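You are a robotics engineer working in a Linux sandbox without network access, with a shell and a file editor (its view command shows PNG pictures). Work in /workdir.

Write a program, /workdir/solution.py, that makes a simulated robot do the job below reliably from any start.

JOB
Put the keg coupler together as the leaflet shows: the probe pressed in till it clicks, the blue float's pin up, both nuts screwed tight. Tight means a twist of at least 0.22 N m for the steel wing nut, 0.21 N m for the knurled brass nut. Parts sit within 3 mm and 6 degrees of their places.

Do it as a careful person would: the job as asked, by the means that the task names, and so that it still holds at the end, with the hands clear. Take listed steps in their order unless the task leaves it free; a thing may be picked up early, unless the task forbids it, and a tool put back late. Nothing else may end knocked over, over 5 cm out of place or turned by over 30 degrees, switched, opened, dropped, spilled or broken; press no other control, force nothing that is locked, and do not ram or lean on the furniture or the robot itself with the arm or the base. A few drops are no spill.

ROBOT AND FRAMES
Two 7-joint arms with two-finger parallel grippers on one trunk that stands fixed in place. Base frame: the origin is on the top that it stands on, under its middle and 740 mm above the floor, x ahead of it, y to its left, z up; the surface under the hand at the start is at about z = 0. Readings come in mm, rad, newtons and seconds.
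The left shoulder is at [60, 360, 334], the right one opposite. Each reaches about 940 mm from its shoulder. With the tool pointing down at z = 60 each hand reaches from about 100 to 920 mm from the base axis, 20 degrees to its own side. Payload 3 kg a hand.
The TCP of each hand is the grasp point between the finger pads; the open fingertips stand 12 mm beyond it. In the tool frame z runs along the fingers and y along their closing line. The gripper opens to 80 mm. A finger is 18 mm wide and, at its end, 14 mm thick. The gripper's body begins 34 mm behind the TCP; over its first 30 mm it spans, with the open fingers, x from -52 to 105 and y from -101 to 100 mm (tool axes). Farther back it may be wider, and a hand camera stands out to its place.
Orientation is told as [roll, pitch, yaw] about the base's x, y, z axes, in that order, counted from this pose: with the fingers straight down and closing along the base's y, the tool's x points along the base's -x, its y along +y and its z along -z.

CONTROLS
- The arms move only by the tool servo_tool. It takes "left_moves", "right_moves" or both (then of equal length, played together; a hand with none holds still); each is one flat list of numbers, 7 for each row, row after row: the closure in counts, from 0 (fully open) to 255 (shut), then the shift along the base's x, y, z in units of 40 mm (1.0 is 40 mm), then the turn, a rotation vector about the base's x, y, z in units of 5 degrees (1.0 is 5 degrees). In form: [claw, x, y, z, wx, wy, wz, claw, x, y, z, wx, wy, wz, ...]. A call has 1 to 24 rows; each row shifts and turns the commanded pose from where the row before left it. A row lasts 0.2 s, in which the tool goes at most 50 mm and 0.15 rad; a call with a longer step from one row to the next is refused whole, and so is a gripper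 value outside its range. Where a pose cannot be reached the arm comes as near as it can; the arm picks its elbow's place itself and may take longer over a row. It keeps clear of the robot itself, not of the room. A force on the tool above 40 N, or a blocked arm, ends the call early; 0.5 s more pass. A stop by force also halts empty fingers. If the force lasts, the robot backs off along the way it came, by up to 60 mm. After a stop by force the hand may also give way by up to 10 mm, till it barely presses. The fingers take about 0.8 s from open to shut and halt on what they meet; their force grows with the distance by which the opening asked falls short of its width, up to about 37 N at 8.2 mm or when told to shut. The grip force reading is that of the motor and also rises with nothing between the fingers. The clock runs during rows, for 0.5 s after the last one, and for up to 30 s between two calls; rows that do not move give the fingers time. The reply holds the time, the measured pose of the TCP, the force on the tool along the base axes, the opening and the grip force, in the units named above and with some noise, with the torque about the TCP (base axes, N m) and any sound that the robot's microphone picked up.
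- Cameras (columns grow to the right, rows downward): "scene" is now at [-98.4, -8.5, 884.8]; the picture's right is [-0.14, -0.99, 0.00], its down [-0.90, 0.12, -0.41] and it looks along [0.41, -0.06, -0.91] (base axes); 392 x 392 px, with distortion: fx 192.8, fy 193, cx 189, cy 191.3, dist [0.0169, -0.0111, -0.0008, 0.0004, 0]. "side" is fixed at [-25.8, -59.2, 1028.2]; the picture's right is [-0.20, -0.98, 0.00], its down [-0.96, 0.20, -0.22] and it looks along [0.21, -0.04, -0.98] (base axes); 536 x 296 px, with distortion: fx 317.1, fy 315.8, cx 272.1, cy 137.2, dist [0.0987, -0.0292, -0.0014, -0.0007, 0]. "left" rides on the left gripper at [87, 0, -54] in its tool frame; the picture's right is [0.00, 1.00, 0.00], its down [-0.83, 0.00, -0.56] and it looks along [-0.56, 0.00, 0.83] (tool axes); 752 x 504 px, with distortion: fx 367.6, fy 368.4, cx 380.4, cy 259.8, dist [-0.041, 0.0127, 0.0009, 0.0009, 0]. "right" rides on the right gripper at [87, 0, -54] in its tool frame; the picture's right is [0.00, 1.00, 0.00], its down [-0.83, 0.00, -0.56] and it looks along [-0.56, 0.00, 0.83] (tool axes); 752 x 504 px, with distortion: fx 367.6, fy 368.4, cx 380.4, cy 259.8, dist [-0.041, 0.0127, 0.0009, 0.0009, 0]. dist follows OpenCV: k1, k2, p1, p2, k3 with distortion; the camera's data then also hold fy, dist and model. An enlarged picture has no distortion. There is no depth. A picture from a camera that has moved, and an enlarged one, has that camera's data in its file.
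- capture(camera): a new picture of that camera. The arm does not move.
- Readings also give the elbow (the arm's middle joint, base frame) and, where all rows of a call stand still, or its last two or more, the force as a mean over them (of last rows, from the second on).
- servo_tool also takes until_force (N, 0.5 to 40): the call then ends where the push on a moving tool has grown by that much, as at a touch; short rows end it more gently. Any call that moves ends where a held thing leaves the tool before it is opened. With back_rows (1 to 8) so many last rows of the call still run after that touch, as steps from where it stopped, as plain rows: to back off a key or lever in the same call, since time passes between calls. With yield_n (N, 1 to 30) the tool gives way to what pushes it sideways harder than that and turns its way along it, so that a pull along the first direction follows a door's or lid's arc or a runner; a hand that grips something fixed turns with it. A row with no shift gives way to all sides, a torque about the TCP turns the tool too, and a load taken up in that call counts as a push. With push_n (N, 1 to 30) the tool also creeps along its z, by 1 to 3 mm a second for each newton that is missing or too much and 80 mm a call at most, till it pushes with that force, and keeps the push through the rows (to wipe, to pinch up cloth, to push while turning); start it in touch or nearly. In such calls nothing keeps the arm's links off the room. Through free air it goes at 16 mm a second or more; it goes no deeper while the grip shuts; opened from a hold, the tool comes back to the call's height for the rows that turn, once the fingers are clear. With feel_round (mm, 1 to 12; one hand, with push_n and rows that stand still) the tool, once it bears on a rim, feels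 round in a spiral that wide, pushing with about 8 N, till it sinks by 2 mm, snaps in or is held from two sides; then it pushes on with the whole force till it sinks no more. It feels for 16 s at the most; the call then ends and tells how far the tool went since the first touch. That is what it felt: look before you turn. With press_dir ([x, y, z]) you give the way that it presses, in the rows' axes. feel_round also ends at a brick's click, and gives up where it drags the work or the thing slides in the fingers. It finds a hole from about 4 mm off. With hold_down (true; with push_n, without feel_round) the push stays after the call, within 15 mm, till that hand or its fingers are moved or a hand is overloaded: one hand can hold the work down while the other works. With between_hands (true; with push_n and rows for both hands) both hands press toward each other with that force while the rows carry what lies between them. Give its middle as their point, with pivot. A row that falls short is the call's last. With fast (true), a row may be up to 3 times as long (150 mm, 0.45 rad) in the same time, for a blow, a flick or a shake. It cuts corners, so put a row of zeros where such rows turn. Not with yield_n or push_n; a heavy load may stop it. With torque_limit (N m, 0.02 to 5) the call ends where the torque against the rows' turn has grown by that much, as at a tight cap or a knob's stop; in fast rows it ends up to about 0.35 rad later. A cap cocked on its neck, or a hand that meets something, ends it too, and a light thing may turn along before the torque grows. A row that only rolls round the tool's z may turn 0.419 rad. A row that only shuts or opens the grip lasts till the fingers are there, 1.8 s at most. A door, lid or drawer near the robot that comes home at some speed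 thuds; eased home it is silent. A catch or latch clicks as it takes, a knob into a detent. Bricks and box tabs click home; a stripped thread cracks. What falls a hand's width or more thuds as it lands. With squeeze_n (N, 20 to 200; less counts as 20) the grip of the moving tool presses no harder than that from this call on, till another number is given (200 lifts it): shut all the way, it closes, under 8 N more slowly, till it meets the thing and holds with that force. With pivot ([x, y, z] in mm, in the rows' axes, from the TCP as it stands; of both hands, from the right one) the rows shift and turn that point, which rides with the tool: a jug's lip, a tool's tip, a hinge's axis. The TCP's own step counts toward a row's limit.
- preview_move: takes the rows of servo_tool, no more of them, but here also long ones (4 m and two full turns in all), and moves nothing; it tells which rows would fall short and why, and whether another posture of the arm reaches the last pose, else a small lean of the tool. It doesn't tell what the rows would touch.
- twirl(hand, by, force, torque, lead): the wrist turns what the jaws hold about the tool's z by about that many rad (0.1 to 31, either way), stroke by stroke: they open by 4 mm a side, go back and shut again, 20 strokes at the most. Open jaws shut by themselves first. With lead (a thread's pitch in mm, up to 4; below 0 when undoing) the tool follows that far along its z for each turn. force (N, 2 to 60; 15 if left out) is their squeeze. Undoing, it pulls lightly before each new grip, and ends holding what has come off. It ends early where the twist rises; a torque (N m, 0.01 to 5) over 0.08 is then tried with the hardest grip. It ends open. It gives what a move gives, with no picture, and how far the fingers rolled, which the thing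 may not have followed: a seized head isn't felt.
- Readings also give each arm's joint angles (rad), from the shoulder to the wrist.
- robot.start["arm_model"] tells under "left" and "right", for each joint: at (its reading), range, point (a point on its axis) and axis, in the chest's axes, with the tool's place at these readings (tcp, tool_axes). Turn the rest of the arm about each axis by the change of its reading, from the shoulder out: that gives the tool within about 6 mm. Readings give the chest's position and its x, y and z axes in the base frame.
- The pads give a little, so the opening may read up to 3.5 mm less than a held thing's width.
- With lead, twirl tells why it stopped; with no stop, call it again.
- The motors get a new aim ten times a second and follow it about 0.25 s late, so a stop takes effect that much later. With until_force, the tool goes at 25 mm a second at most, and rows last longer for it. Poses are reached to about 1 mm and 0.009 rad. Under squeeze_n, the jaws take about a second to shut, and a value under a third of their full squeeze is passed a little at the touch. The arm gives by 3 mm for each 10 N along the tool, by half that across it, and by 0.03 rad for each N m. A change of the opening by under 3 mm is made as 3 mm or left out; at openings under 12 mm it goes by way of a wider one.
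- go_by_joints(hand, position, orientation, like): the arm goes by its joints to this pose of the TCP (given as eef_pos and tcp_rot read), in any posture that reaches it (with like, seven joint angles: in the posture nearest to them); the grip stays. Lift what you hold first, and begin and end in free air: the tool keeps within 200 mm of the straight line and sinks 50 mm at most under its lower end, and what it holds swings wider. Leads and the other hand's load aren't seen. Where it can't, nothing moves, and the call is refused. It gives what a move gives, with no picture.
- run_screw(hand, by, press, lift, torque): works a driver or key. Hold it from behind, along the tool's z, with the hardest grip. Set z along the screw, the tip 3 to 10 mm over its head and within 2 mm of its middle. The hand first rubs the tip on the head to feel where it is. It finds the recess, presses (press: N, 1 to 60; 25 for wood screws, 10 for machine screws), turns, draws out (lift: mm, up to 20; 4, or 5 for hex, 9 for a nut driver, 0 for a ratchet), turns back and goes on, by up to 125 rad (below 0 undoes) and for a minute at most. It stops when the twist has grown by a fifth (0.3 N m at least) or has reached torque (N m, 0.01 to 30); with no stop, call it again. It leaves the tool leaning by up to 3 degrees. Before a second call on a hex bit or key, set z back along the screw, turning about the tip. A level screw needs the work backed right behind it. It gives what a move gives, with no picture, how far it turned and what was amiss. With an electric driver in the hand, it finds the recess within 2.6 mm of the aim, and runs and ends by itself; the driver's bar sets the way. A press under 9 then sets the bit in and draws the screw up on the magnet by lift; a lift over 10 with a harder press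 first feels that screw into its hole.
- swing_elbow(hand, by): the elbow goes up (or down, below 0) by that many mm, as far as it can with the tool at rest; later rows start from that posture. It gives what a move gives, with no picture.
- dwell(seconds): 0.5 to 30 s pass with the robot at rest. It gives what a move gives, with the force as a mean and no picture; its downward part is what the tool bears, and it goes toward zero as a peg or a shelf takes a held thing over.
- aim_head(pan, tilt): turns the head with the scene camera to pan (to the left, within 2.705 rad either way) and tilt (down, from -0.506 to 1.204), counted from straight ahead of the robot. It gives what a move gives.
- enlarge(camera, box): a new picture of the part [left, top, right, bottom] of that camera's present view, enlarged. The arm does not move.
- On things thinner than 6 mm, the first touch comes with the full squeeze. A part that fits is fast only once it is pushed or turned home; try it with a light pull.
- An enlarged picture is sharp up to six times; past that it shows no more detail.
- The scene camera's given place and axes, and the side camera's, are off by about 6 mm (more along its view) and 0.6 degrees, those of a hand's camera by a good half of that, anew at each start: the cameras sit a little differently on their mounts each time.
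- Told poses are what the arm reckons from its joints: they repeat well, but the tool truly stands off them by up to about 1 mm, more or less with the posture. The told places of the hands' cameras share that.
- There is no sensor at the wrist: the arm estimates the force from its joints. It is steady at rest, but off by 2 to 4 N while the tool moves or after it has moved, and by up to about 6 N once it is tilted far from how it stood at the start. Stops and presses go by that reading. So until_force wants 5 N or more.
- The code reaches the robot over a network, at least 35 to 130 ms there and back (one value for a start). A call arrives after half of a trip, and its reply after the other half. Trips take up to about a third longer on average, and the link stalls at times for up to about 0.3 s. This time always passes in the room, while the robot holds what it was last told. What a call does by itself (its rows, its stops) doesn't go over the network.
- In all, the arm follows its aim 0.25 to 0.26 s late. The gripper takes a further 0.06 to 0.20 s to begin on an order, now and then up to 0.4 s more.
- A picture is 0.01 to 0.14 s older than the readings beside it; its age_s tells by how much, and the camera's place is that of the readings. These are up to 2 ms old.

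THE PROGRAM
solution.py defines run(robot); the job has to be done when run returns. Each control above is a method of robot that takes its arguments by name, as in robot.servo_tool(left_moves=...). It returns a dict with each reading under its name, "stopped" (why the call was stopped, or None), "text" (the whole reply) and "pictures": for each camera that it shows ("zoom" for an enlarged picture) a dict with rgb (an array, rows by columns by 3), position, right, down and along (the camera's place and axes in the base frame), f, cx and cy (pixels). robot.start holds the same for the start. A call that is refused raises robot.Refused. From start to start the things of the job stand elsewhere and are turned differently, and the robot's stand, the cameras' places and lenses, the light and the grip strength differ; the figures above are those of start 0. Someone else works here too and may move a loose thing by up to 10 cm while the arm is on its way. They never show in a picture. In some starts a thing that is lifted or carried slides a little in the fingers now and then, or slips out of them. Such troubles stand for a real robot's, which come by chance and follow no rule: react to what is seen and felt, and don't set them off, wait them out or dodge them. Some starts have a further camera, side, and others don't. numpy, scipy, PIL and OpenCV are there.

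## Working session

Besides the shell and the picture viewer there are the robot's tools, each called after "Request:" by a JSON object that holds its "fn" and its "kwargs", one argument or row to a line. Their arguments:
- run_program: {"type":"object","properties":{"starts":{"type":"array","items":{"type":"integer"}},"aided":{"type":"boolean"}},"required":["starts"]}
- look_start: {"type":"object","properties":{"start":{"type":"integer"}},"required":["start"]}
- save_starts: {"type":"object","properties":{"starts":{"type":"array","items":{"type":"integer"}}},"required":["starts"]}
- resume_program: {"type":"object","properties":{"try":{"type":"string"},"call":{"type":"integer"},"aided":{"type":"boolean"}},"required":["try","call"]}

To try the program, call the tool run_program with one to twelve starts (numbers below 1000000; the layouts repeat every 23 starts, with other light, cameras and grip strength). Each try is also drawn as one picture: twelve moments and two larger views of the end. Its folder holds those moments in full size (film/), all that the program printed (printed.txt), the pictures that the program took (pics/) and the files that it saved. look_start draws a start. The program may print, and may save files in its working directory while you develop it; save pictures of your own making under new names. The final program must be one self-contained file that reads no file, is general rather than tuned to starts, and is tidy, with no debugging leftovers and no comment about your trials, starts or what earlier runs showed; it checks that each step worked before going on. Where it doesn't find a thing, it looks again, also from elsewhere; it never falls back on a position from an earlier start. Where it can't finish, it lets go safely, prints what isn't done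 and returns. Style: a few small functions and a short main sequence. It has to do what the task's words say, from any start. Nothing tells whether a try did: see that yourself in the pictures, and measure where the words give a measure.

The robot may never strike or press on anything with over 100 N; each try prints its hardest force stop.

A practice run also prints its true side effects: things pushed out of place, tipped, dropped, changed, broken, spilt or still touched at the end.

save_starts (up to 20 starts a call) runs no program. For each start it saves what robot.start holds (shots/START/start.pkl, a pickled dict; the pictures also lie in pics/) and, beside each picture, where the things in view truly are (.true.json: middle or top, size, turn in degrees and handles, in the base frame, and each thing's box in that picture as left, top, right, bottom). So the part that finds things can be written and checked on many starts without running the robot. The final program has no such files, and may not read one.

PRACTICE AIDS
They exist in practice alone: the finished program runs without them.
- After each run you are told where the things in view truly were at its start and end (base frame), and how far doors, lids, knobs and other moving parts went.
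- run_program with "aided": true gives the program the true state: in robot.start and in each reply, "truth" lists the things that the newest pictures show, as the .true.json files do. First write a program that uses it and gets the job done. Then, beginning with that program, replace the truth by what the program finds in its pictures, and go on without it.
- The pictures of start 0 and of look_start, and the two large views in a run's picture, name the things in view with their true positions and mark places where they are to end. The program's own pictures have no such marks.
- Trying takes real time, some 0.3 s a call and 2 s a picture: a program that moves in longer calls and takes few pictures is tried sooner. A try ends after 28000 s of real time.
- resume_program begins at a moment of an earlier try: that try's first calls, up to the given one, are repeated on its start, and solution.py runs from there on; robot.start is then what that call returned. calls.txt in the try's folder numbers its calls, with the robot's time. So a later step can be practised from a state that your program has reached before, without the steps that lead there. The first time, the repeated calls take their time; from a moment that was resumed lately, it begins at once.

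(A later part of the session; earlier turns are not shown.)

```bash
cd /workdir/dev; cat p5.py; cat x_log.py
```

```text
# ---------------------------------------------------------------- the job

SEATED = np.diag([1.5, 1.5, 1.5, 0.05, 0.05, 0.05])         # how far a fitted part's pose may be off
FEELERS = np.vstack([0 * UP, *(r * spokes(np.array([0, 3, 1, 4, 2, 5]) * np.pi / 3 + r) for r in (1.2, 2.3))])


class Job(Bench):
    """The steps of the assembly."""

    def seat(self, part):
        """The pose at which a part comes to rest on its base."""
        base = SEATS[part].base
        return pose([*base.crown.middle(self.places[base])[:2], SEATS[part].height])

    def take(self, part):
        """Grips a part and lifts it; gives the hand."""
        for _ in range(3):
            planned, (hand, way) = self.places[part], self.approach(self.plan_to_take(part))
            T, score = locate(part, planned, self.examine(hand, part, planned, 8), 8)
            if score < 0.3:
                del self.places[part]
                raise Trouble("it is not where it was")
            T = self.places[part] = spun(T, planned, 0.01 if part.round else 180)
            above, near, tool = tools = T @ np.linalg.inv(planned) @ way.tools
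            if np.abs(tools - way.tools).max() < 6 and hand_gaps(tools, way.width, self.things(part)).min() > 0:
                break
        else:
            raise Trouble("its place is unclear")
        del self.places[part]
        hand.servo(near, rests=1)
        for back in (8, 0):
            if hand.servo(tool @ pose(-back * UP), step=4, rests=1, until_force=10):
                break
        if np.linalg.norm((tool - hand.tool)[:3, 3]) > 4:
            raise Trouble("something is in the way of the fingers")
        hand.open(way.thickness - 2.5 if part.soft else 0)
        hand.part, hand.bias = part, 0
        hand.grip = np.linalg.inv(hand.tool) @ turned(T, way.turn, apply(tool, part.depth * UP))
        hand.servo(shifted(hand.tool, 5 * UP), step=5)
        hand.servo(shifted(above, 5 * UP), rests=1)
        self.check_grip(hand)
        return hand

    def check_grip(self, hand):
        """Measures how the part sits between the fingers now.

        One view tells distance badly: as long as the part has not slid across the view, its distance is kept.
        """
        part, before, across = hand.part, hand.tool @ hand.grip, np.arange(-8, 8.1)
        view, axes = hand.look(part.middle(before), part.size + 5), hand.tool[:3, :3].T
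        if part.soft and hand.width > 1.5 * part.radius:
            squash = np.diag([1, min(hand.width / 2 / part.radius, 1), 1, 1])
            view.matrix = view.matrix @ hand.tool @ squash @ np.linalg.inv(hand.tool)
        starts = [turned(before, roll, part.middle(before), axes[0]) for roll in ((0, -7, 7) if part.soft else (0,))]
        starts = [turned(T, pitch, part.middle(T), axes[1]) for T in starts for pitch in range(-24, 25, 3)]
        starts = search(part, starts, lattice(across, [0], across) @ axes, [view], 1)[:4]
        freedom = np.diag([2, 1, 2, 0.1 if part.soft else 0.04, 0.1, 0.05]) @ np.kron(np.eye(2), axes)
        (T, score), slid = best_fit(part, [before], [view], freedom), best_fit(part, starts, [view], freedom)
        T, score = slid if slid[1] > 1.1 * score else (T, score)
        if score < 0.18 or not hand.holds():
            raise Trouble("it is not properly in the fingers")
        ray, change = unit(part.middle(T) - view.eye), part.middle(T) - part.middle(before)
        if abs(change @ np.cross(ray, axes[1])) < 1.5:
            hand.bias = change @ ray
        hand.grip = np.linalg.inv(hand.tool) @ spun(shifted(T, -hand.bias * ray), before, 0.01 if part.round else 180)

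    def let_go(self, hand, width):
        self.places[hand.part], hand.part = hand.tool @ hand.grip, None
        hand.open(width)
        hand.withdraw()

    def lay(self, hand):
        """Lays the held part on the table, to be gripped anew."""
        part, (_, way) = hand.part, self.approach(self.plan([hand], self.ways_to_lay(hand)))
        hand.servo(way.tools[1], step=3, until_force=8)
        self.let_go(hand, way.width)
        if not any(abs(tilt_of(self.places[part]) - tilt) < 5 for tilt in part.tilts):
            del self.places[part]

    def put(self, hand):
        """Puts the held part in its seat; with a grip that does not allow this, it is laid down instead."""
        part, base = hand.part, SEATS[hand.part].base
        for _ in range(3):
            grip, plan = hand.grip, self.plan([hand], self.ways_to_put(hand, self.seat(part)))
            if plan[0] > 25:
                return self.lay(hand)
            _, way = self.approach(plan)
            if hand.tool[2, 2] < -0.8:
                self.check_base(hand, base)
            self.check_grip(hand)
            if np.abs(part.solid(hand.grip) - part.solid(grip)).max() < 3:
                break
        tool = spun(pose([*self.seat(part)[:2, 3], 0]), hand.tool @ hand.grip) @ np.linalg.inv(hand.grip)
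        self.insert(hand, tool, self.places[base][2, 3] + base.length, (way.tools[-1] @ grip)[2, 3] - 3)
        self.delivered.add(part)
        self.let_go(hand, way.width)

    def check_base(self, hand, base):
        """Measures the base again with the hand that is going to put something on it."""
        T = self.places[base]
        T, score = best_fit(base.crown, [T], self.examine(hand, base.crown, T, 6), SEATED)
        if score > 0.25 and np.linalg.norm(base.crown.middle(T) - base.crown.middle(self.places[base])) < 2.5:
            self.places[base] = T if base in PARTS else pose([*base.middle(T)[:2], 0])
        elif base in self.fitted:
            self.fitted.remove(base)
            raise Trouble("the %s under it has to be looked at again" % base.name)

    def insert(self, hand, tool, entry, depth):
        """Lowers the held part's foot past the entry height to the depth, feeling round where it does not go in."""
        for height in (entry + 12, entry + 6):
            hand.servo(shifted(tool, height * UP), rests=1)
        top = entry + 2
        for aside in FEELERS:
            hand.servo(shifted(tool, aside + top * UP), rests=1)
            for height in np.linspace(top, depth - 1, 2 + int((top - depth) / 12))[1:]:
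                if hand.servo(shifted(tool, aside + height * UP), step=1.2, until_force=10):
                    break
            top = (hand.tool @ hand.grip)[2, 3] + 2.5
            if top < depth + 4.5:
                return
            hand.servo(shifted(hand.tool, 2.5 * UP))
        raise Trouble("it does not go in")

    def sits(self, part, height):
        """Looks whether a part sits in its place with its foot at this height, and else where it is near by."""
        seat, crown, across = shifted(self.places[SEATS[part].socket], height * UP), part.crown, np.arange(-4, 4.1)
        T = self.places[part] = seat
        views = self.inspect(crown, seat)
        if part is FLOAT:
            seen = crown.painted(seat, views) > 0.4
        else:
            T = locate(crown, seat, views, 3)[0]
            starts = [T @ pose(rotation=turn(axis, tilt)) for axis in spokes(np.arange(8) * np.pi / 4) for tilt in (1, 7, 14, 22)]
            starts = search(crown, starts, lattice(across, across, across + 2), views, 1)[:4]
            T, score = best_fit(crown, [T, *starts], views, SEATED, 1)
            self.places[part], seen = T, score > 0.28
        if not seen:
            del self.places[part]
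        return seen and np.linalg.norm(crown.middle(T) - crown.middle(seat)) < 2.5 and tilt_of(T) < 5

    def mount(self, part):
        """Finds a part, puts it in its seat and sees that it is there."""
        socket, base, height, _ = SEATS[part]
        if base in PARTS and base not in self.fitted:
            self.mount(base)
        if part not in self.places or socket not in self.places:
            self.survey()
        if part in self.delivered:
            self.places.setdefault(part, self.seat(part))
        for _ in range(5):
            if part in self.places and np.linalg.norm((self.places[part] - self.seat(part))[:3, 3]) < 40:
                if self.sits(part, height):
                    return self.fitted.append(part)
                if part.soft and part in self.places:
                    self.push(part, 10)
                    if self.sits(part, height):
                        return self.fitted.append(part)
            if part not in self.places:
                raise Trouble("it has to be looked for")
            self.put(self.take(part))
        raise Trouble("it does not stay in its place")

    def push(self, part, force):
        """Pushes down on a part with the shut fingers; tells whether it clicked."""
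        top = np.r_[self.seat(part)[:2, 3], part.solid(self.places[part])[:, 2].max()]
        ways = [Way(0, [pose(top + up * UP, pointing(yaw)) for up in (45, 15)], 0) for yaw in range(0, 360, 20)]
        hand, way = self.approach(self.plan(self.hands, ways, part))
        hand.servo(way.tools[1], rests=1)
        hand.servo(shifted(way.tools[1], -18 * UP), step=0.8, until_force=force)
        clicked = "snap" in hand.text or "click" in hand.text
        hand.withdraw()
        return clicked

    def press(self, part):
        """Presses a part in till it clicks."""
        if not (self.push(part, 26) or self.push(part, 32)):
            raise Trouble("it does not click")
        if not self.sits(part, SEATS[part].home):
            raise Trouble("it is not home")

    def tighten(self, nut):
        """Screws a nut down with the longest strokes that there is room for, and sees that it is home."""
        socket, _, height, home = SEATS[nut]
        if nut not in self.places:
            self.sits(nut, (height + home) / 2)
        if nut not in self.places:
            raise Trouble("it is not to be seen")
        centre, width = self.places[socket][:3, 3] + (home + nut.length + 3.5) * UP, 44 if nut.round else 76
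        ways = [Way(400 / stroke, [pose(centre + 45 * UP, pointing(yaw))] +
                    [pose(centre, pointing(yaw - share * stroke)) for share in np.linspace(0, 1, 9)], width, turn=stroke)
                for yaw in range(0, 360, 10) for stroke in ((180, 120, 90, 60, 40) if nut.round else (180,))]
        hand, way = self.approach(self.plan(self.hands, ways, nut))
        wings = heading(self.places.pop(nut))
        if hand.servo(way.tools[1], step=5, until_force=10):
            raise Trouble("something is in the way of the fingers")
        self.wind(hand, way, 0 if nut.round else (heading(way.tools[1]) - wings - 15) % 180, 2 * nut.radius)
        hand.withdraw()
        if not self.sits(nut, home):
            raise Trouble("it is not home")

    def wind(self, hand, way, lead_in, hub):
        """Grips and turns, stroke by stroke, till the twist has stayed so high for a while that the nut is tight."""
        def angle():
            return (heading(way.tools[1]) - heading(hand.tool) + 90) % 360 - 90

        idle, strain = [], 0
        for _ in range(int(2400 / way.turn)):
            hand.screw(-angle(), fast=True, rests=1)
            idle.append(hand.twist)
            hand.servo(way.tools[1], rests=1)
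            idle.append(hand.twist)
            if lead_in:
                hand.screw(lead_in, fast=True, rests=1)
            hand.open(0)
            idle.append(hand.twist)
            if abs(hand.width - hub) > 4:
                raise Trouble("the fingers do not sit on the hub")
            while angle() < way.turn - 2 and strain < 0.9:
                blocked = hand.screw(min(6 if strain else 30, way.turn - angle()), torque_limit=0.7)
                strain = max(strain + (0.7 if blocked else hand.twist - np.mean(idle)) - 0.16, 0)
            hand.open(way.width)
            if strain >= 0.9:
                return
            lead_in = 0
        raise Trouble("it does not get tight")

    def recover(self):
        """Gets the hands empty and out of narrow places."""
        for hand in self.hands:
            hand.move(rests=2)
            if hand.part and not hand.holds():
                hand.part = None
            if not hand.part and hand.holds():
                hand.open(min(hand.width + 12, 80))
            hand.withdraw()
            if hand.part:
                self.lay(hand)

    def attempt(self, step, *parts):
        """Tries a step till it works; tells whether it did."""
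        for _ in range(8):
            try:
                self.recover()
                step(*parts)
                return True
            except (Trouble, self.robot.Refused) as trouble:
                print(step.__name__, *(part.name for part in parts), "-", trouble)
                self.failed += [self.way.tools[-1]] if self.way else []
        return False

    def finish(self):
        for hand in self.hands:
            self.park(hand)


def run(robot):
    job = Job(robot)
    steps = [(job.mount, PROBE), (job.press, PROBE), (job.mount, FLOAT), (job.mount, SEAL), (job.mount, STEEL_TAIL),
             (job.mount, WING_NUT), (job.tighten, WING_NUT), (job.mount, VALVE), (job.mount, BRASS_TAIL),
             (job.mount, BRASS_NUT), (job.tighten, BRASS_NUT)]
    job.attempt(job.prepare)
    while steps and job.attempt(*steps[0]):
        del steps[0]
    job.attempt(job.finish)
    print("Not done: " + ", ".join(step.__name__ + " " + part.name for step, part in steps) if steps else "Done.")


import pickle,time,os,sys
np.set_printoptions(precision=2,suppress=True,linewidth=200)
GO=[]; REAL={}; LOG=[]; NOTES=[]; STATE={'calls':0,'t':0,'job':None,'truth':None}
NAMES={v:k for k,v in list(globals().items()) if isinstance(v,Shape)}; NAMES.update({HOLDERS[0]:'H0',HOLDERS[1]:'H1'})
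SH={v:k for k,v in NAMES.items()}
for _p in PARTS:
    if _p.crown is not _p: NAMES[_p.crown]=NAMES[_p]+'.crown'
def note(*a):
    f=lambda v: NAMES.get(v,'?') if isinstance(v,Shape) else v.name[0].upper() if isinstance(v,Hand) else (f'{v[:3,3].round(1)}{v[:3,2].round(2)}' if isinstance(v,np.ndarray) and v.shape==(4,4) else (round(float(v),2) if isinstance(v,(float,np.floating)) else v))
    open('notes.txt','a').write('[%d c%d] %s\n'%(len(LOG),STATE['calls'],' '.join(str(f(v)) for v in a)))
    NOTES.append((len(LOG),[NAMES.get(v) if isinstance(v,Shape) else v.name if isinstance(v,Hand) else str(v) if isinstance(v,Exception) else v for v in a]))
class Spy:
    def __init__(s,robot): s.robot=robot; s.start=robot.start; s.Refused=robot.Refused
    def __getattr__(s,n):
        def call(**k):
            who=[]; f=sys._getframe(1)
            while f and len(who)<7:
                if f.f_code.co_name not in ('w','servo','picture','<listcomp>'): who.append(f.f_code.co_name)
                f=f.f_back
            who='<'.join(who[:3])
            t0=time.time()
            try: r=getattr(s.robot,n)(**k)
            except s.Refused as e:
                note('REFUSED',n,who,e,k.get('hand'),np.array(k.get('position',0)),np.array(k.get('like',0)),'from',*[h.q for h in STATE['job'].hands]); raise
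            if n=='go_by_joints':
                d=np.abs(np.array(r[k['hand']+'_joint angles'])-k['like']).max(); q0=STATE['job'].hands[k['hand']=='right'].q
                GO.append((q0,k['like'],r[k['hand']+'_joint angles'],r['time_s']-STATE['t']))
                if d>0.15: note('POSTURE off',d,who)
            STATE['calls']+=1; REAL[n]=REAL.get(n,np.zeros(2))+[1,time.time()-t0]
            if r.get('truth') and n in('capture','enlarge'): STATE['truth']=r['truth']
            if 'time_s' in r and n not in ('capture','enlarge'):
                h=k.get('hand') or ('left' if 'left_moves' in k else 'right'); STATE['t']=r['time_s']
                ex=[l for l in r['text'].split('\n') if not l.startswith(('left_','right_','left joints','right joints','time_s','chest','head','stops so far'))]
                open('moves.txt','a').write('c%d %.0f r%.1f %s %s %s w%s F%s Mz%s %s\n'%(STATE['calls'],r['time_s'],time.time()-t0,who,h[0],r[h+'_eef_pos'],r[h+'_width'],r[h+'_wrist_force'],r[h+'_moment'][2],' | '.join(ex)[:200]))
                ex=[l for l in ex if 'asked' not in l and l.strip()]
                if ex: note('EVENT',who,' | '.join(ex)[:220])
            return r
        return call
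_picture=Hand.picture
def picture(self,box=None):
    c=_picture(self,box)
    LOG.append(dict(c,rgb=cv2.imencode('.jpg',c['rgb'],[cv2.IMWRITE_JPEG_QUALITY,97,cv2.IMWRITE_JPEG_SAMPLING_FACTOR,cv2.IMWRITE_JPEG_SAMPLING_FACTOR_444])[1],cam=self.name,box=box,tool=self.tool.copy(),width=self.width,mount=self.mount.copy(),truth=STATE['truth']))
    return c
Hand.picture=picture
_look=Hand.look
def look(self,*a,**k):
    v=_look(self,*a,**k); v.entry=LOG[-1]; return v
Hand.look=look
KEY=dict(zip(PARTS,['probe','float','seal','steel hose','wing','valve','brass hose','brass nut']))
def truth(shape,T):
    p=SH.get(NAMES[shape].split('.')[0])
    for t in (STATE['truth'] or []) if p in KEY else []:
        if KEY[p] in t['name'] and 'centre' in t: return 'err%s tilt%d'%((p.middle(T)-t['centre']).round(1),t['tilt'])
    return ''
def logged(fn,tag):
    def w(shape,T0,views,*a):
        T,share=fn(shape,T0,views,*a); f=sys._getframe(1); who=f.f_code.co_name
        if who in('<genexpr>','<listcomp>'): who=f.f_back.f_code.co_name
        if who in ('locate','settle','calibrate') or shape not in NAMES: return T,share
        if who=='find_part' and len(views)>1 or who=='sits' and tag=='loc': return T,share
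        if isinstance(T0,list): T0=T0[0]
        for v in views:
            if hasattr(v,'entry'): v.entry.setdefault('fits',[]).append((NAMES[shape],T,share,who))
        if who=='check_grip': STATE['shares'].append(round(share,2))
        else: note(who,tag,shape,T,'d%s'%(shape.middle(T)-shape.middle(T0)).round(1),'v%d'%len(views),share,'p%.2f'%shape.painted(T,views),truth(shape,T))
        return T,share
    return w
best_fit=logged(best_fit,'fit'); locate=logged(locate,'loc')
def wrap(cls,name):
    def deco(g):
        f=getattr(cls,name)
        def w(self,*a,**k): return g(f,self,*a,**k)
        w.__name__=name; setattr(cls,name,w)
    return deco
@wrap(Job,'check_grip')
def w(f,b,h):
    G=h.grip; STATE['shares']=[]
    try: f(b,h)
    finally: note('grip',h.part,h,h.grip,'d%s'%(h.part.middle(h.grip)-h.part.middle(G)).round(1),'bias',h.bias,'w',h.width,[float(x) for x in STATE['shares']],truth(h.part,h.tool@h.grip))
@wrap(Bench,'approach')
def w(f,b,plan):
    who=sys._getframe(2).f_code.co_name
    if who!='inspect' or plan[0]>6: note('plan',who,plan[1],plan[0],*([plan[2].tools[-1],'w',plan[2].width,'t',plan[2].turn] if plan[1] else []))
    return f(b,plan)
@wrap(Job,'insert')
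def w(f,b,h,tool,entry,depth):
    c=STATE['calls']
    try: f(b,h,tool,entry,depth)
    finally: note('insert',h.part,'entry',entry,'depth',depth,'off',(h.tool-tool)[:2,3].round(1),'foot',(h.tool@h.grip)[2,3],'calls',STATE['calls']-c)
@wrap(Job,'sits')
def w(f,b,p,z):
    r=f(b,p,z)
    if not r: note('NOT SEATED',p)
    return r
@wrap(Job,'recover')
def w(f,b):
    e=sys._getframe(2).f_locals; STATE['job']=b
    note('STEP' if e['_']==0 else 'RETRY',e['step'].__name__,*e['parts'],'t',STATE['t'])
    pickle.dump(state(b),open('c%d.pkl'%STATE['calls'],'wb'))
    return f(b)
_painted=Shape.painted
def painted(self,T,views):
    r=_painted(self,T,views)
    if self is FLOAT.crown:
        note('float',r)
        for v in views: v.entry.setdefault('fits',[]).append(('FLOAT.crown',T,r,'sits'))
    return r
Shape.painted=painted
_ti=Trouble.__init__
def ti(self,*a): note('TROUBLE',*a); _ti(self,*a)
Trouble.__init__=ti
def state(b):
    return dict(lens={h.name:dict(h.lens,rgb=0) for h in b.hands},places={NAMES[k]:v for k,v in b.places.items()},fitted=[NAMES[k] for k in b.fitted],delivered=[NAMES[k] for k in b.delivered],
        hands=[dict(mount=h.mount,opening=h.opening,part=NAMES.get(h.part),grip=h.grip,bias=h.bias,refuge=h.refuge) for h in b.hands])
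def restore(b,path):
    d=pickle.load(open('/workdir/runs/'+path,'rb'))
    b.places={SH[k]:v for k,v in d['places'].items()}; b.fitted=[SH[k] for k in d['fitted']]; b.delivered={SH[k] for k in d.get('delivered',[])}
    for h,e in zip(b.hands,d['hands']):
        h.__dict__.update(e); h.part=SH.get(h.part); h.lens=d['lens'][h.name]
_run=run
def run(robot):
    t=time.time()
    try: _run(Spy(robot))
    finally:
        note('END real',time.time()-t,'cpu',time.process_time(),'robot',STATE['t'],{k:v.round().tolist() for k,v in REAL.items()})
        pickle.dump(dict(state(STATE['job']),log=LOG,notes=NOTES,go=GO,truth=robot.start.get('truth')),open('log.pkl','wb'))
```

```bash
cd /workdir/dev; ./mk x_log.py; wc -l ../solution.py; df -h /workdir | tail -1; du -sh /workdir/runs
```

```text
1326 ../solution.py
/dev/vda        252G  3.4G   78G   5% /
1.5G	/workdir/runs
```

Request:
{"fn": "run_program", "kwargs": {
  "starts": [0,1,2,3,6,7,8,9,10,11,12,13],
  "aided": true
}}

```text
start 0: the program ran to its end; ended at 1356 s after 812 calls; force stops 0; side effects: none; picture: runs/030_start0/film.png
truly, at the start (base frame, mm): steel hose tail middle [236.0, -261.0, 43.0], turned 81.0 degrees; red gas valve middle [136.0, -187.0, 10.0], turned 71.0 degrees; brass hose tail middle [228.0, -310.0, 39.0], turned 81.0 degrees; steel probe middle [269.0, -114.0, 20.0], turned -5.0 degrees; steel wing nut middle [469.0, 35.0, 10.0], turned -178.0 degrees; knurled brass nut middle [238.0, -128.0, 10.0], turned -143.0 degrees; leaflet middle [541.0, -266.0, 133.0], turned -88.0 degrees; beer parts holder middle [290.0, 189.0, 16.0], turned -122.0 degrees; gas parts holder middle [236.0, -261.0, 17.0], turned -99.0 degrees
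truly, at the end (base frame, mm): black seal middle [330.0, -50.0, 124.0], turned -161.0 degrees; steel hose tail middle [330.0, -50.0, 144.0], turned 119.0 degrees; red gas valve middle [330.0, -110.0, 85.0], turned -11.0 degrees; brass hose tail middle [330.0, -111.0, 109.0], turned -11.0 degrees; steel probe middle [330.0, -50.0, 82.0], turned 165.0 degrees; steel wing nut middle [330.0, -50.0, 126.0], turned 174.0 degrees; knurled brass nut middle [330.0, -110.0, 92.0], turned 139.0 degrees
mount steel probe - something is in the way of the fingers
mount steel probe - it does not go in
mount steel hose tail - no free way for the left arm
mount steel hose tail - it is not where it was
Done.

start 1: the program ran to its end; ended at 892 s after 292 calls; force stops 0; side effects: none; picture: runs/030_start1/film.png
truly, at the start (base frame, mm): blue check float middle [332.0, 271.0, 13.0], turned 3.0 degrees; black seal middle [132.0, 81.0, 28.0], turned 86.0 degrees; steel hose tail middle [195.0, -144.0, 43.0], turned 71.0 degrees; red gas valve middle [353.0, -316.0, 10.0], turned -3.0 degrees; brass hose tail middle [179.0, -191.0, 39.0], turned 71.0 degrees; steel probe middle [151.0, 245.0, 13.0], turned 154.0 degrees; steel wing nut middle [335.0, 188.0, 10.0], turned -93.0 degrees; knurled brass nut middle [378.0, 100.0, 10.0], turned 173.0 degrees; leaflet middle [526.0, -237.0, 133.0], turned -84.0 degrees
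truly, at the end (base frame, mm): blue check float middle [332.0, 271.0, 13.0], turned 3.0 degrees; black seal middle [132.0, 78.0, 28.0], turned 85.0 degrees; steel hose tail middle [195.0, -144.0, 43.0], turned 71.0 degrees; red gas valve middle [353.0, -316.0, 10.0], turned -3.0 degrees; brass hose tail middle [179.0, -191.0, 39.0], turned 71.0 degrees; steel probe middle [-99.0, 197.0, 13.0], turned -129.0 degrees; steel wing nut middle [335.0, 188.0, 10.0], turned -93.0 degrees; knurled brass nut middle [378.0, 100.0, 10.0], turned 173.0 degrees
mount steel probe - stopped in row 3 (right hand): the held thing left the tool; the commanded pose is now the measured one
mount steel probe - it has to be looked for
mount steel probe - it has to be looked for
mount steel probe - it has to be looked for
mount steel probe - it has to be looked for
mount steel probe - it is not where it was
mount steel probe - it has to be looked for
mount steel probe - it has to be looked for
Not done: mount steel probe, press steel probe, mount blue float, mount black seal, mount steel hose tail, mount steel wing nut, tighten steel wing nut, mount red valve, mount brass hose tail, mount knurled brass nut, tighten knurled brass nut

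start 2: the program ran to its end; ended at 1279 s after 776 calls; force stops 2, the hardest at 40 N; side effects: none; picture: runs/030_start2/film.png
truly, at the start (base frame, mm): blue check float middle [428.0, 92.0, 13.0], turned -34.0 degrees; black seal middle [281.0, 136.0, 28.0], turned 107.0 degrees; steel hose tail middle [247.0, -264.0, 43.0], turned 122.0 degrees; red gas valve middle [235.0, -46.0, 10.0], turned 11.0 degrees; brass hose tail middle [274.0, -307.0, 39.0], turned 122.0 degrees; steel probe middle [429.0, 40.0, 13.0], turned 40.0 degrees; steel wing nut middle [431.0, 206.0, 10.0], turned -136.0 degrees; knurled brass nut middle [365.0, -238.0, 10.0], turned -25.0 degrees; leaflet middle [550.0, -249.0, 133.0], turned -91.0 degrees; black linen tray middle [440.0, -660.0, 18.0], turned -90.0 degrees; beer parts holder middle [266.0, 183.0, 16.0], turned -73.0 degrees
truly, at the end (base frame, mm): blue check float middle [330.0, -50.0, 103.0], turned -34.0 degrees; black seal middle [330.0, -50.0, 124.0], turned 37.0 degrees; steel hose tail middle [330.0, -50.0, 144.0], turned -150.0 degrees; red gas valve middle [331.0, -110.0, 85.0], turned 115.0 degrees; brass hose tail middle [331.0, -109.0, 109.0], turned 179.0 degrees; steel probe middle [330.0, -50.0, 82.0], turned -136.0 degrees; steel wing nut middle [330.0, -50.0, 126.0], turned 167.0 degrees; knurled brass nut middle [330.0, -110.0, 92.0], turned -24.0 degrees
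tighten steel wing nut - stopped in row 1 (left hand): the force on the tool passed its limit at 40 N (the readings are from after the stop); the commanded pose is now the measured one
mount red valve - it has to be looked for
mount red valve - it is not properly in the fingers
tighten knurled brass nut - stopped in row 1 (left hand): the force on the tool passed its limit at 40 N (the readings are from after the stop); the commanded pose is now the measured one
Done.

start 3: the program ran to its end; ended at 47 s after 43 calls; force stops 0; side effects: none; picture: runs/030_start3/film.png
truly, at the start (base frame, mm): black seal middle [276.0, 131.0, 28.0], turned 65.0 degrees; steel hose tail middle [285.0, -307.0, 43.0], turned 62.0 degrees; red gas valve middle [222.0, 40.0, 10.0], turned 120.0 degrees; brass hose tail middle [262.0, -352.0, 39.0], turned 62.0 degrees; steel probe middle [250.0, 311.0, 13.0], turned 64.0 degrees; steel wing nut middle [448.0, 21.0, 10.0], turned -137.0 degrees; knurled brass nut middle [159.0, -262.0, 10.0], turned 55.0 degrees; leaflet middle [564.0, -250.0, 133.0], turned -94.0 degrees; black linen tray middle [440.0, -660.0, 18.0], turned -90.0 degrees; gas parts holder middle [285.0, -307.0, 17.0], turned -118.0 degrees
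truly, at the end (base frame, mm): blue check float middle [214.0, -26.0, 13.0], turned -148.0 degrees; black seal middle [276.0, 131.0, 28.0], turned 65.0 degrees; steel hose tail middle [285.0, -307.0, 43.0], turned 62.0 degrees; red gas valve middle [222.0, 40.0, 10.0], turned 120.0 degrees; brass hose tail middle [262.0, -352.0, 39.0], turned 62.0 degrees; steel probe middle [250.0, 311.0, 13.0], turned 64.0 degrees; steel wing nut middle [448.0, 21.0, 10.0], turned -137.0 degrees; knurled brass nut middle [159.0, -262.0, 10.0], turned 55.0 degrees
mount steel probe - the right arm has no posture for a pose
mount steel probe - the right arm has no posture for a pose
mount steel probe - the right arm has no posture for a pose
mount steel probe - the robot finds no way for the right arm
mount steel probe - the right arm has no posture for a pose
mount steel probe - the right arm has no posture for a pose
mount steel probe - the right arm has no posture for a pose
mount steel probe - the right arm has no posture for a pose
Not done: mount steel probe, press steel probe, mount blue float, mount black seal, mount steel hose tail, mount steel wing nut, tighten steel wing nut, mount red valve, mount brass hose tail, mount knurled brass nut, tighten knurled brass nut

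start 6: the program ran to its end; ended at 1018 s after 677 calls; force stops 1, the hardest at 40 N; side effects: none; picture: runs/030_start6/film.png
truly, at the start (base frame, mm): steel hose tail middle [120.0, -137.0, 43.0], turned 119.0 degrees; red gas valve middle [361.0, -3.0, 18.0], turned -11.0 degrees; brass hose tail middle [144.0, -181.0, 39.0], turned 119.0 degrees; steel probe middle [245.0, -37.0, 15.0], turned -86.0 degrees; steel wing nut middle [347.0, 138.0, 10.0], turned 48.0 degrees; knurled brass nut middle [387.0, 57.0, 10.0], turned -180.0 degrees; leaflet middle [566.0, -248.0, 133.0], turned -104.0 degrees
truly, at the end (base frame, mm): blue check float middle [331.0, -50.0, 103.0], turned 130.0 degrees; black seal middle [330.0, -50.0, 124.0], turned 122.0 degrees; steel hose tail middle [330.0, -51.0, 144.0], turned 160.0 degrees; red gas valve middle [330.0, -110.0, 85.0], turned 48.0 degrees; brass hose tail middle [330.0, -110.0, 109.0], turned -130.0 degrees; steel probe middle [330.0, -50.0, 82.0], turned 135.0 degrees; steel wing nut middle [330.0, -50.0, 126.0], turned -36.0 degrees; knurled brass nut middle [330.0, -110.0, 92.0], turned 173.0 degrees
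mount red valve - stopped in row 7 (right hand): the force on the tool passed its limit at 40 N (the readings are from after the stop); the commanded pose is now the measured one
Done.

start 7: the program ran to its end; ended at 1374 s after 876 calls; force stops 0; side effects: none; picture: runs/030_start7/film.png
truly, at the start (base frame, mm): steel hose tail middle [301.0, -280.0, 43.0], turned 121.0 degrees; red gas valve middle [249.0, -154.0, 10.0], turned 1.0 degrees; brass hose tail middle [326.0, -323.0, 39.0], turned 121.0 degrees; steel probe middle [368.0, 109.0, 13.0], turned 47.0 degrees; steel wing nut middle [266.0, 109.0, 10.0], turned 118.0 degrees; knurled brass nut middle [443.0, -70.0, 10.0], turned -7.0 degrees; black linen tray middle [440.0, -660.0, 18.0], turned -90.0 degrees; gas parts holder middle [301.0, -280.0, 17.0], turned -59.0 degrees; leaflet middle [602.0, -258.0, 133.0], turned -85.0 degrees; yellow tea towel middle [209.0, -726.0, 25.0], its own corners [[202.0, -689.0, 1.0], [239.0, -615.0, 13.0], [174.0, -676.0, 1.0], [172.0, -875.0, 1.0]], 21% lying open
truly, at the end (base frame, mm): steel hose tail middle [330.0, -51.0, 144.0], turned 150.0 degrees; red gas valve middle [330.0, -109.0, 85.0], turned -66.0 degrees; brass hose tail middle [330.0, -109.0, 109.0], turned 43.0 degrees; steel probe middle [330.0, -50.0, 82.0], turned 121.0 degrees; steel wing nut middle [330.0, -50.0, 126.0], turned 108.0 degrees; knurled brass nut middle [330.0, -110.0, 92.0], turned -51.0 degrees
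mount steel probe - the right arm has no posture for a pose
mount steel probe - the right arm has no posture for a pose
mount steel probe - it has to be looked for
mount red valve - it is not properly in the fingers
mount red valve - it is not where it was
Done.

start 8: the program ran to its end; ended at 2327 s after 1531 calls; force stops 0; side effects: none; picture: runs/030_start8/film.png
truly, at the start (base frame, mm): black seal middle [199.0, 127.0, 28.0], turned 72.0 degrees; steel hose tail middle [359.0, -299.0, 43.0], turned 119.0 degrees; red gas valve middle [378.0, -9.0, 18.0], turned -157.0 degrees; brass hose tail middle [383.0, -343.0, 39.0], turned 119.0 degrees; steel probe middle [387.0, 104.0, 13.0], turned 114.0 degrees; steel wing nut middle [433.0, -77.0, 10.0], turned -12.0 degrees; knurled brass nut middle [201.0, -109.0, 10.0], turned -119.0 degrees; leaflet middle [593.0, -257.0, 133.0], turned -91.0 degrees; black linen tray middle [440.0, -660.0, 18.0], turned -90.0 degrees; gas parts holder middle [359.0, -299.0, 17.0], turned -61.0 degrees
truly, at the end (base frame, mm): black seal middle [330.0, -50.0, 124.0], turned 41.0 degrees; steel hose tail middle [330.0, -49.0, 144.0], turned 139.0 degrees; red gas valve middle [330.0, -110.0, 85.0], turned 136.0 degrees; brass hose tail middle [330.0, -111.0, 109.0], turned 59.0 degrees; steel probe middle [330.0, -50.0, 82.0], turned 114.0 degrees; steel wing nut middle [330.0, -50.0, 126.0], turned -61.0 degrees; knurled brass nut middle [330.0, -110.0, 92.0], turned -97.0 degrees
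tighten knurled brass nut - it does not get tight
tighten knurled brass nut - it does not get tight
tighten knurled brass nut - it does not get tight
Done.

start 9: the program ran to its end; ended at 1040 s after 675 calls; force stops 0; side effects: none; picture: runs/030_start9/film.png
truly, at the start (base frame, mm): black seal middle [233.0, 118.0, 28.0], turned 125.0 degrees; steel hose tail middle [244.0, -240.0, 43.0], turned 57.0 degrees; red gas valve middle [244.0, 27.0, 10.0], turned 73.0 degrees; brass hose tail middle [217.0, -282.0, 39.0], turned 57.0 degrees; steel probe middle [112.0, 186.0, 13.0], turned -139.0 degrees; steel wing nut middle [469.0, 244.0, 10.0], turned 155.0 degrees; knurled brass nut middle [408.0, -190.0, 10.0], turned 70.0 degrees; leaflet middle [603.0, -251.0, 133.0], turned -85.0 degrees; gas parts holder middle [244.0, -240.0, 17.0], turned -123.0 degrees
truly, at the end (base frame, mm): blue check float middle [381.0, -50.0, 103.0], turned 115.0 degrees; black seal middle [380.0, -50.0, 124.0], turned 97.0 degrees; steel hose tail middle [380.0, -51.0, 144.0], turned 80.0 degrees; red gas valve middle [380.0, -110.0, 85.0], turned 12.0 degrees; brass hose tail middle [380.0, -110.0, 109.0], turned 90.0 degrees; steel probe middle [380.0, -50.0, 82.0], turned -95.0 degrees; steel wing nut middle [380.0, -50.0, 126.0], turned 164.0 degrees; knurled brass nut middle [380.0, -110.0, 92.0], turned 64.0 degrees
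mount steel probe - stopped in row 3 (right hand): the held thing left the tool; the commanded pose is now the measured one
Done.

start 10: the program ran to its end; ended at 963 s after 612 calls; force stops 0; side effects: none; picture: runs/030_start10/film.png
truly, at the start (base frame, mm): black seal middle [291.0, 112.0, 28.0], turned 99.0 degrees; steel hose tail middle [313.0, -246.0, 43.0], turned 100.0 degrees; red gas valve middle [164.0, -267.0, 10.0], turned 53.0 degrees; brass hose tail middle [322.0, -295.0, 39.0], turned 100.0 degrees; steel probe middle [247.0, -62.0, 15.0], turned 151.0 degrees; steel wing nut middle [158.0, 106.0, 10.0], turned 70.0 degrees; knurled brass nut middle [399.0, -222.0, 10.0], turned -76.0 degrees; leaflet middle [549.0, -259.0, 133.0], turned -93.0 degrees; gas parts holder middle [313.0, -246.0, 17.0], turned -80.0 degrees
truly, at the end (base frame, mm): blue check float middle [330.0, -50.0, 103.0], turned -69.0 degrees; black seal middle [330.0, -49.0, 124.0], turned 148.0 degrees; steel hose tail middle [330.0, -49.0, 144.0], turned 109.0 degrees; red gas valve middle [330.0, -110.0, 85.0], turned -28.0 degrees; brass hose tail middle [331.0, -111.0, 109.0], turned 136.0 degrees; steel probe middle [330.0, -50.0, 82.0], turned -43.0 degrees; steel wing nut middle [330.0, -50.0, 126.0], turned -8.0 degrees; knurled brass nut middle [330.0, -110.0, 92.0], turned -156.0 degrees
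Done.

start 11: the program ran to its end; ended at 663 s after 379 calls; force stops 0; side effects: none; picture: runs/030_start11/film.png
truly, at the start (base frame, mm): blue check float middle [219.0, 53.0, 6.0], turned -148.0 degrees; black seal middle [191.0, 103.0, 28.0], turned 123.0 degrees; steel hose tail middle [154.0, -195.0, 43.0], turned 97.0 degrees; red gas valve middle [179.0, 0.0, 10.0], turned -177.0 degrees; brass hose tail middle [160.0, -245.0, 39.0], turned 97.0 degrees; steel probe middle [82.0, 135.0, 13.0], turned -113.0 degrees; steel wing nut middle [335.0, 181.0, 10.0], turned -64.0 degrees; knurled brass nut middle [334.0, -250.0, 10.0], turned 119.0 degrees; leaflet middle [528.0, -256.0, 133.0], turned -91.0 degrees
truly, at the end (base frame, mm): blue check float middle [330.0, -50.0, 103.0], turned 169.0 degrees; black seal middle [330.0, -50.0, 124.0], turned 162.0 degrees; steel hose tail middle [154.0, -195.0, 43.0], turned 97.0 degrees; red gas valve middle [179.0, 0.0, 10.0], turned -177.0 degrees; brass hose tail middle [160.0, -245.0, 39.0], turned 97.0 degrees; steel probe middle [330.0, -50.0, 82.0], turned 117.0 degrees; steel wing nut middle [335.0, 181.0, 10.0], turned -64.0 degrees; knurled brass nut middle [334.0, -250.0, 10.0], turned 119.0 degrees
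mount black seal - stopped in row 9 (right hand): the held thing left the tool; the commanded pose is now the measured one
mount black seal - it is not where it was
mount black seal - it has to be looked for
mount black seal - it has to be looked for
mount black seal - it has to be looked for
mount black seal - it has to be looked for
mount black seal - it has to be looked for
mount black seal - it has to be looked for
Not done: mount black seal, mount steel hose tail, mount steel wing nut, tighten steel wing nut, mount red valve, mount brass hose tail, mount knurled brass nut, tighten knurled brass nut

start 12: the program ran to its end; ended at 1095 s after 727 calls; force stops 0; side effects: none; picture: runs/030_start12/film.png
truly, at the start (base frame, mm): black seal middle [279.0, 110.0, 28.0], turned 76.0 degrees; steel hose tail middle [352.0, -313.0, 43.0], turned 80.0 degrees; red gas valve middle [419.0, -5.0, 10.0], turned 123.0 degrees; brass hose tail middle [344.0, -362.0, 39.0], turned 80.0 degrees; steel probe middle [141.0, -14.0, 13.0], turned 171.0 degrees; steel wing nut middle [409.0, 201.0, 10.0], turned -32.0 degrees; knurled brass nut middle [197.0, -57.0, 10.0], turned -89.0 degrees; leaflet middle [594.0, -251.0, 133.0], turned -99.0 degrees; gas parts holder middle [352.0, -313.0, 17.0], turned -100.0 degrees; beer parts holder middle [291.0, 158.0, 16.0], turned -104.0 degrees; black linen tray middle [440.0, -660.0, 18.0], turned -90.0 degrees
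truly, at the end (base frame, mm): blue check float middle [330.0, -50.0, 103.0], turned 73.0 degrees; black seal middle [330.0, -50.0, 124.0], turned -30.0 degrees; steel hose tail middle [330.0, -50.0, 144.0], turned 139.0 degrees; red gas valve middle [330.0, -109.0, 85.0], turned -147.0 degrees; brass hose tail middle [330.0, -109.0, 109.0], turned 136.0 degrees; steel probe middle [330.0, -50.0, 82.0], turned -35.0 degrees; steel wing nut middle [330.0, -50.0, 126.0], turned -103.0 degrees; knurled brass nut middle [330.0, -110.0, 92.0], turned -24.0 degrees
mount red valve - no free way for the left arm
mount knurled brass nut - it does not go in
Done.

start 13: the program ran to its end; ended at 1026 s after 673 calls; force stops 0; side effects: none; picture: runs/030_start13/film.png
truly, at the start (base frame, mm): black seal middle [447.0, 182.0, 28.0], turned 123.0 degrees; steel hose tail middle [349.0, -314.0, 43.0], turned 109.0 degrees; red gas valve middle [254.0, 62.0, 10.0], turned -29.0 degrees; brass hose tail middle [365.0, -361.0, 39.0], turned 109.0 degrees; steel probe middle [188.0, -88.0, 13.0], turned -155.0 degrees; steel wing nut middle [282.0, 256.0, 10.0], turned 113.0 degrees; knurled brass nut middle [261.0, -88.0, 10.0], turned -69.0 degrees; leaflet middle [670.0, -246.0, 133.0], turned -92.0 degrees; beer parts holder middle [420.0, 224.0, 16.0], turned -57.0 degrees; gas parts holder middle [349.0, -314.0, 17.0], turned -71.0 degrees
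truly, at the end (base frame, mm): black seal middle [380.0, -50.0, 124.0], turned 178.0 degrees; steel hose tail middle [380.0, -50.0, 144.0], turned 129.0 degrees; red gas valve middle [381.0, -110.0, 85.0], turned -19.0 degrees; brass hose tail middle [381.0, -110.0, 109.0], turned 137.0 degrees; steel probe middle [380.0, -50.0, 82.0], turned -147.0 degrees; steel wing nut middle [380.0, -50.0, 126.0], turned 24.0 degrees; knurled brass nut middle [380.0, -110.0, 92.0], turned -149.0 degrees
Done.
```

```bash
cd /workdir/runs; for s in 0 1 2 3 6 7 8 9 10 11 12 13; do echo "== $s"; grep -E "TROUBLE|EVENT|REFUSED|POSTURE|NOT SEATED|END" 030_start$s/notes.txt | cut -c1-230 | head -24; done
```

```text
== 0
[32 c66] TROUBLE something is in the way of the fingers
[46 c97] REFUSED go_by_joints travel<go<approach it found no way there; nothing moved left [244.04 236.   496.06] [-0.69 -0.15  0.65  2.74  1.23  2.96 -1.16] from [-0.2  -0.14  0.43  2.48  0.77  2.27 -0.37] [ 0.02 -0.9  -0.01  2.1
[51 c165] TROUBLE it does not go in
[54 c193] POSTURE off 0.28 travel<go<approach
[57 c224] EVENT move<push<press heard: snap
[75 c321] NOT SEATED SEAL
[77 c337] TROUBLE no free way for the left arm
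[79 c351] TROUBLE it is not where it was
[101 c408] POSTURE off 0.2 travel<go<approach
[113 c561] EVENT move<examine<take left hand out of reach, approached as far as the arm can: row 6 (row 6: the arm would meet the robot's body; short by 0.0 mm and 0.122 rad)
[138 c811] END real 1736.14 cpu 229.88 robot 1356.2 {'servo_tool': [536.0, 816.0], 'go_by_joints': [137.0, 230.0], 'capture': [12.0, 13.0], 'enlarge': [126.0, 172.0]}
== 1
[21 c56] EVENT move<examine<take right hand out of reach, approached as far as the arm can: row 4 (row 4: the arm would meet the robot's body; short by 0.0 mm and 0.07 rad)
[22 c64] EVENT move<take<mount stopped in row 3 (right hand): the held thing left the tool; the commanded pose is now the measured one
[22 c64] TROUBLE stopped in row 3 (right hand): the held thing left the tool; the commanded pose is now the measured one
[39 c92] TROUBLE it has to be looked for
[70 c131] TROUBLE it has to be looked for
[87 c156] TROUBLE it has to be looked for
[118 c195] TROUBLE it has to be looked for
[137 c229] TROUBLE it is not where it was
[154 c256] TROUBLE it has to be looked for
[178 c288] TROUBLE it has to be looked for
[178 c292] END real 1830.89 cpu 889.07 robot 892.0 {'servo_tool': [63.0, 55.0], 'go_by_joints': [51.0, 61.0], 'capture': [32.0, 30.0], 'enlarge': [146.0, 440.0]}
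== 2
[29 c122] EVENT move<push<press heard: snap
[62 c311] POSTURE off 0.16 travel<go<approach
[62 c386] EVENT move<open<wind stopped in row 1 (left hand): the force on the tool passed its limit at 40 N (the readings are from after the stop); the commanded pose is now the measured one
[62 c386] TROUBLE stopped in row 1 (left hand): the force on the tool passed its limit at 40 N (the readings are from after the stop); the commanded pose is now the measured one
[64 c397] POSTURE off 0.2 travel<go<approach
[68 c445] TROUBLE it has to be looked for
[85 c486] TROUBLE it is not properly in the fingers
[109 c738] EVENT move<open<wind stopped in row 1 (left hand): the force on the tool passed its limit at 40 N (the readings are from after the stop); the commanded pose is now the measured one
[109 c738] TROUBLE stopped in row 1 (left hand): the force on the tool passed its limit at 40 N (the readings are from after the stop); the commanded pose is now the measured one
[113 c776] END real 1565.3 cpu 155.18 robot 1279.4 {'servo_tool': [518.0, 831.0], 'go_by_joints': [145.0, 210.0], 'capture': [8.0, 8.0], 'enlarge': [105.0, 129.0]}
== 3
[0 c7] TROUBLE the right arm has no posture for a pose
[0 c10] TROUBLE the right arm has no posture for a pose
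[0 c13] TROUBLE the right arm has no posture for a pose
[0 c16] REFUSED go_by_joints travel<go<survey it found no way there; nothing moved right [ 330. -250.  370.] [ 0.14 -0.89  0.2   2.71  0.16  1.31  0.23] from [ 0.83 -0.18  0.16  2.18  0.03  1.15  0.97] [-0.31 -0.88 -0.05  2.72 -0.
[0 c17] REFUSED go_by_joints travel<go<survey it found no way there; nothing moved right [ 330. -250.  370.] [ 0.14 -0.89  0.2   2.71  0.16  1.31  0.23] from [ 0.83 -0.18  0.16  2.18  0.03  1.15  0.97] [-0.11 -1.02 -0.21  2.82  0.
[0 c18] REFUSED go_by_joints travel<go<survey it found no way there; nothing moved right [ 330. -250.  370.] [ 0.14 -0.89  0.2   2.71  0.16  1.31  0.23] from [ 0.83 -0.18  0.16  2.18  0.03  1.15  0.97] [ 0.09 -1.19  0.02  2.72  0.
[0 c19] REFUSED go_by_joints travel<go<survey it found no way there; nothing moved right [ 330. -250.  370.] [ 0.14 -0.89  0.2   2.71  0.16  1.31  0.23] from [ 0.83 -0.18  0.16  2.18  0.03  1.15  0.97] [ 0.   -1.11  0.19  2.65  0.
[0 c20] REFUSED go_by_joints travel<go<survey it found no way there; nothing moved right [ 330. -250.  370.] [ 0.14 -0.89  0.2   2.71  0.16  1.31  0.23] from [ 0.83 -0.18  0.16  2.18  0.03  1.15  0.97] [-0.05 -0.95  0.22  2.81  0.
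[0 c20] TROUBLE the robot finds no way for the right arm
[0 c23] TROUBLE the right arm has no posture for a pose
[0 c26] TROUBLE the right arm has no posture for a pose
[0 c29] TROUBLE the right arm has no posture for a pose
[0 c32] TROUBLE the right arm has no posture for a pose
[0 c38] END real 34.89 cpu 1.01 robot 47.0 {'servo_tool': [30.0, 23.0], 'go_by_joints': [8.0, 10.0]}
== 6
[26 c94] EVENT move<push<press heard: snap
[29 c114] EVENT move<examine<take right hand out of reach, approached as far as the arm can: row 6 (row 6: the arm would meet the robot's body; short by 0.0 mm and 0.122 rad)
[50 c218] POSTURE off 0.16 travel<go<approach
[62 c372] POSTURE off 0.2 travel<go<park
[67 c402] EVENT move<insert<put stopped in row 7 (right hand): the force on the tool passed its limit at 40 N (the readings are from after the stop); the commanded pose is now the measured one
[67 c402] TROUBLE stopped in row 7 (right hand): the force on the tool passed its limit at 40 N (the readings are from after the stop); the commanded pose is now the measured one
[93 c677] END real 1324.51 cpu 116.04 robot 1018.2 {'servo_tool': [483.0, 750.0], 'go_by_joints': [101.0, 160.0], 'capture': [4.0, 4.0], 'enlarge': [89.0, 99.0]}
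== 7
[0 c7] TROUBLE the right arm has no posture for a pose
[0 c10] TROUBLE the right arm has no posture for a pose
[25 c55] TROUBLE it has to be looked for
[46 c148] EVENT move<push<press heard: snap
[64 c237] NOT SEATED SEAL
[72 c281] POSTURE off 0.19 travel<go<approach
[82 c421] POSTURE off 0.16 travel<go<approach
[87 c446] TROUBLE it is not properly in the fingers
[89 c469] TROUBLE it is not where it was
[132 c876] END real 1758.24 cpu 256.03 robot 1374.1 {'servo_tool': [625.0, 891.0], 'go_by_joints': [119.0, 164.0], 'capture': [16.0, 17.0], 'enlarge': [116.0, 175.0]}
== 8
[33 c104] EVENT move<push<press heard: snap
[82 c433] REFUSED go_by_joints travel<go<approach it found no way there; nothing moved left [288.61 381.16 684.74] [-0.16 -1.04  0.05  2.08 -0.03  1.64  1.1 ] from [ 0.17 -0.15  0.33  2.22  0.31  1.6   0.41] [ 0.02 -0.9  -0.01  2.
[98 c716] TROUBLE it does not get tight
[100 c727] NOT SEATED BRASS_NUT
[100 c1001] TROUBLE it does not get tight
[102 c1417] TROUBLE it does not get tight
[106 c1530] END real 2964.93 cpu 185.22 robot 2326.6 {'servo_tool': [1309.0, 2217.0], 'go_by_joints': [115.0, 158.0], 'capture': [8.0, 9.0], 'enlarge': [98.0, 131.0]}
== 9
[22 c62] EVENT move<take<mount stopped in row 3 (right hand): the held thing left the tool; the commanded pose is now the measured one
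[22 c62] TROUBLE stopped in row 3 (right hand): the held thing left the tool; the commanded pose is now the measured one
[37 c102] POSTURE off 0.27 travel<go<approach
[40 c134] EVENT move<push<press heard: snap
[85 c463] EVENT move<examine<take left hand out of reach, approached as far as the arm can: row 9 (row 9: the arm would meet the robot's body; short by 0.0 mm and 0.122 rad)
[101 c675] END real 1339.65 cpu 124.63 robot 1040.0 {'servo_tool': [466.0, 730.0], 'go_by_joints': [108.0, 147.0], 'capture': [8.0, 9.0], 'enlarge': [93.0, 118.0]}
== 10
[26 c92] EVENT move<push<press heard: snap
[63 c374] EVENT move<examine<take left hand out of reach, approached as far as the arm can: row 8 (row 8: the arm would meet the robot's body; short by 0.0 mm and 0.087 rad)
[87 c612] END real 1215.99 cpu 83.05 robot 963.0 {'servo_tool': [435.0, 722.0], 'go_by_joints': [90.0, 137.0], 'capture': [4.0, 5.0], 'enlarge': [83.0, 94.0]}
== 11
[31 c99] EVENT move<push<press heard: snap
[46 c191] EVENT move<examine<check_base stopped in row 9 (right hand): the held thing left the tool; the commanded pose is now the measured one
[46 c191] TROUBLE stopped in row 9 (right hand): the held thing left the tool; the commanded pose is now the measured one
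[48 c206] TROUBLE it is not where it was
[70 c238] TROUBLE it has to be looked for
[92 c268] TROUBLE it has to be looked for
[114 c298] TROUBLE it has to be looked for
[129 c321] TROUBLE it has to be looked for
[144 c344] TROUBLE it has to be looked for
[166 c375] TROUBLE it has to be looked for
[166 c379] END real 1234.35 cpu 335.89 robot 663.0 {'servo_tool': [140.0, 179.0], 'go_by_joints': [73.0, 106.0], 'capture': [28.0, 27.0], 'enlarge': [138.0, 269.0]}
== 12
[33 c100] EVENT move<push<press heard: snap
[57 c230] POSTURE off 0.19 travel<go<approach
[69 c382] TROUBLE no free way for the left arm
[69 c385] POSTURE off 0.17 travel<go<approach
[90 c528] TROUBLE it does not go in
[100 c727] END real 1499.48 cpu 127.9 robot 1095.1 {'servo_tool': [526.0, 864.0], 'go_by_joints': [101.0, 159.0], 'capture': [4.0, 4.0], 'enlarge': [96.0, 115.0]}
== 13
[33 c97] EVENT move<push<press heard: snap
[51 c183] NOT SEATED SEAL
[51 c190] POSTURE off 0.29 travel<go<approach
[102 c673] END real 1342.92 cpu 111.0 robot 1025.8 {'servo_tool': [481.0, 766.0], 'go_by_joints': [90.0, 122.0], 'capture': [8.0, 8.0], 'enlarge': [94.0, 120.0]}
```

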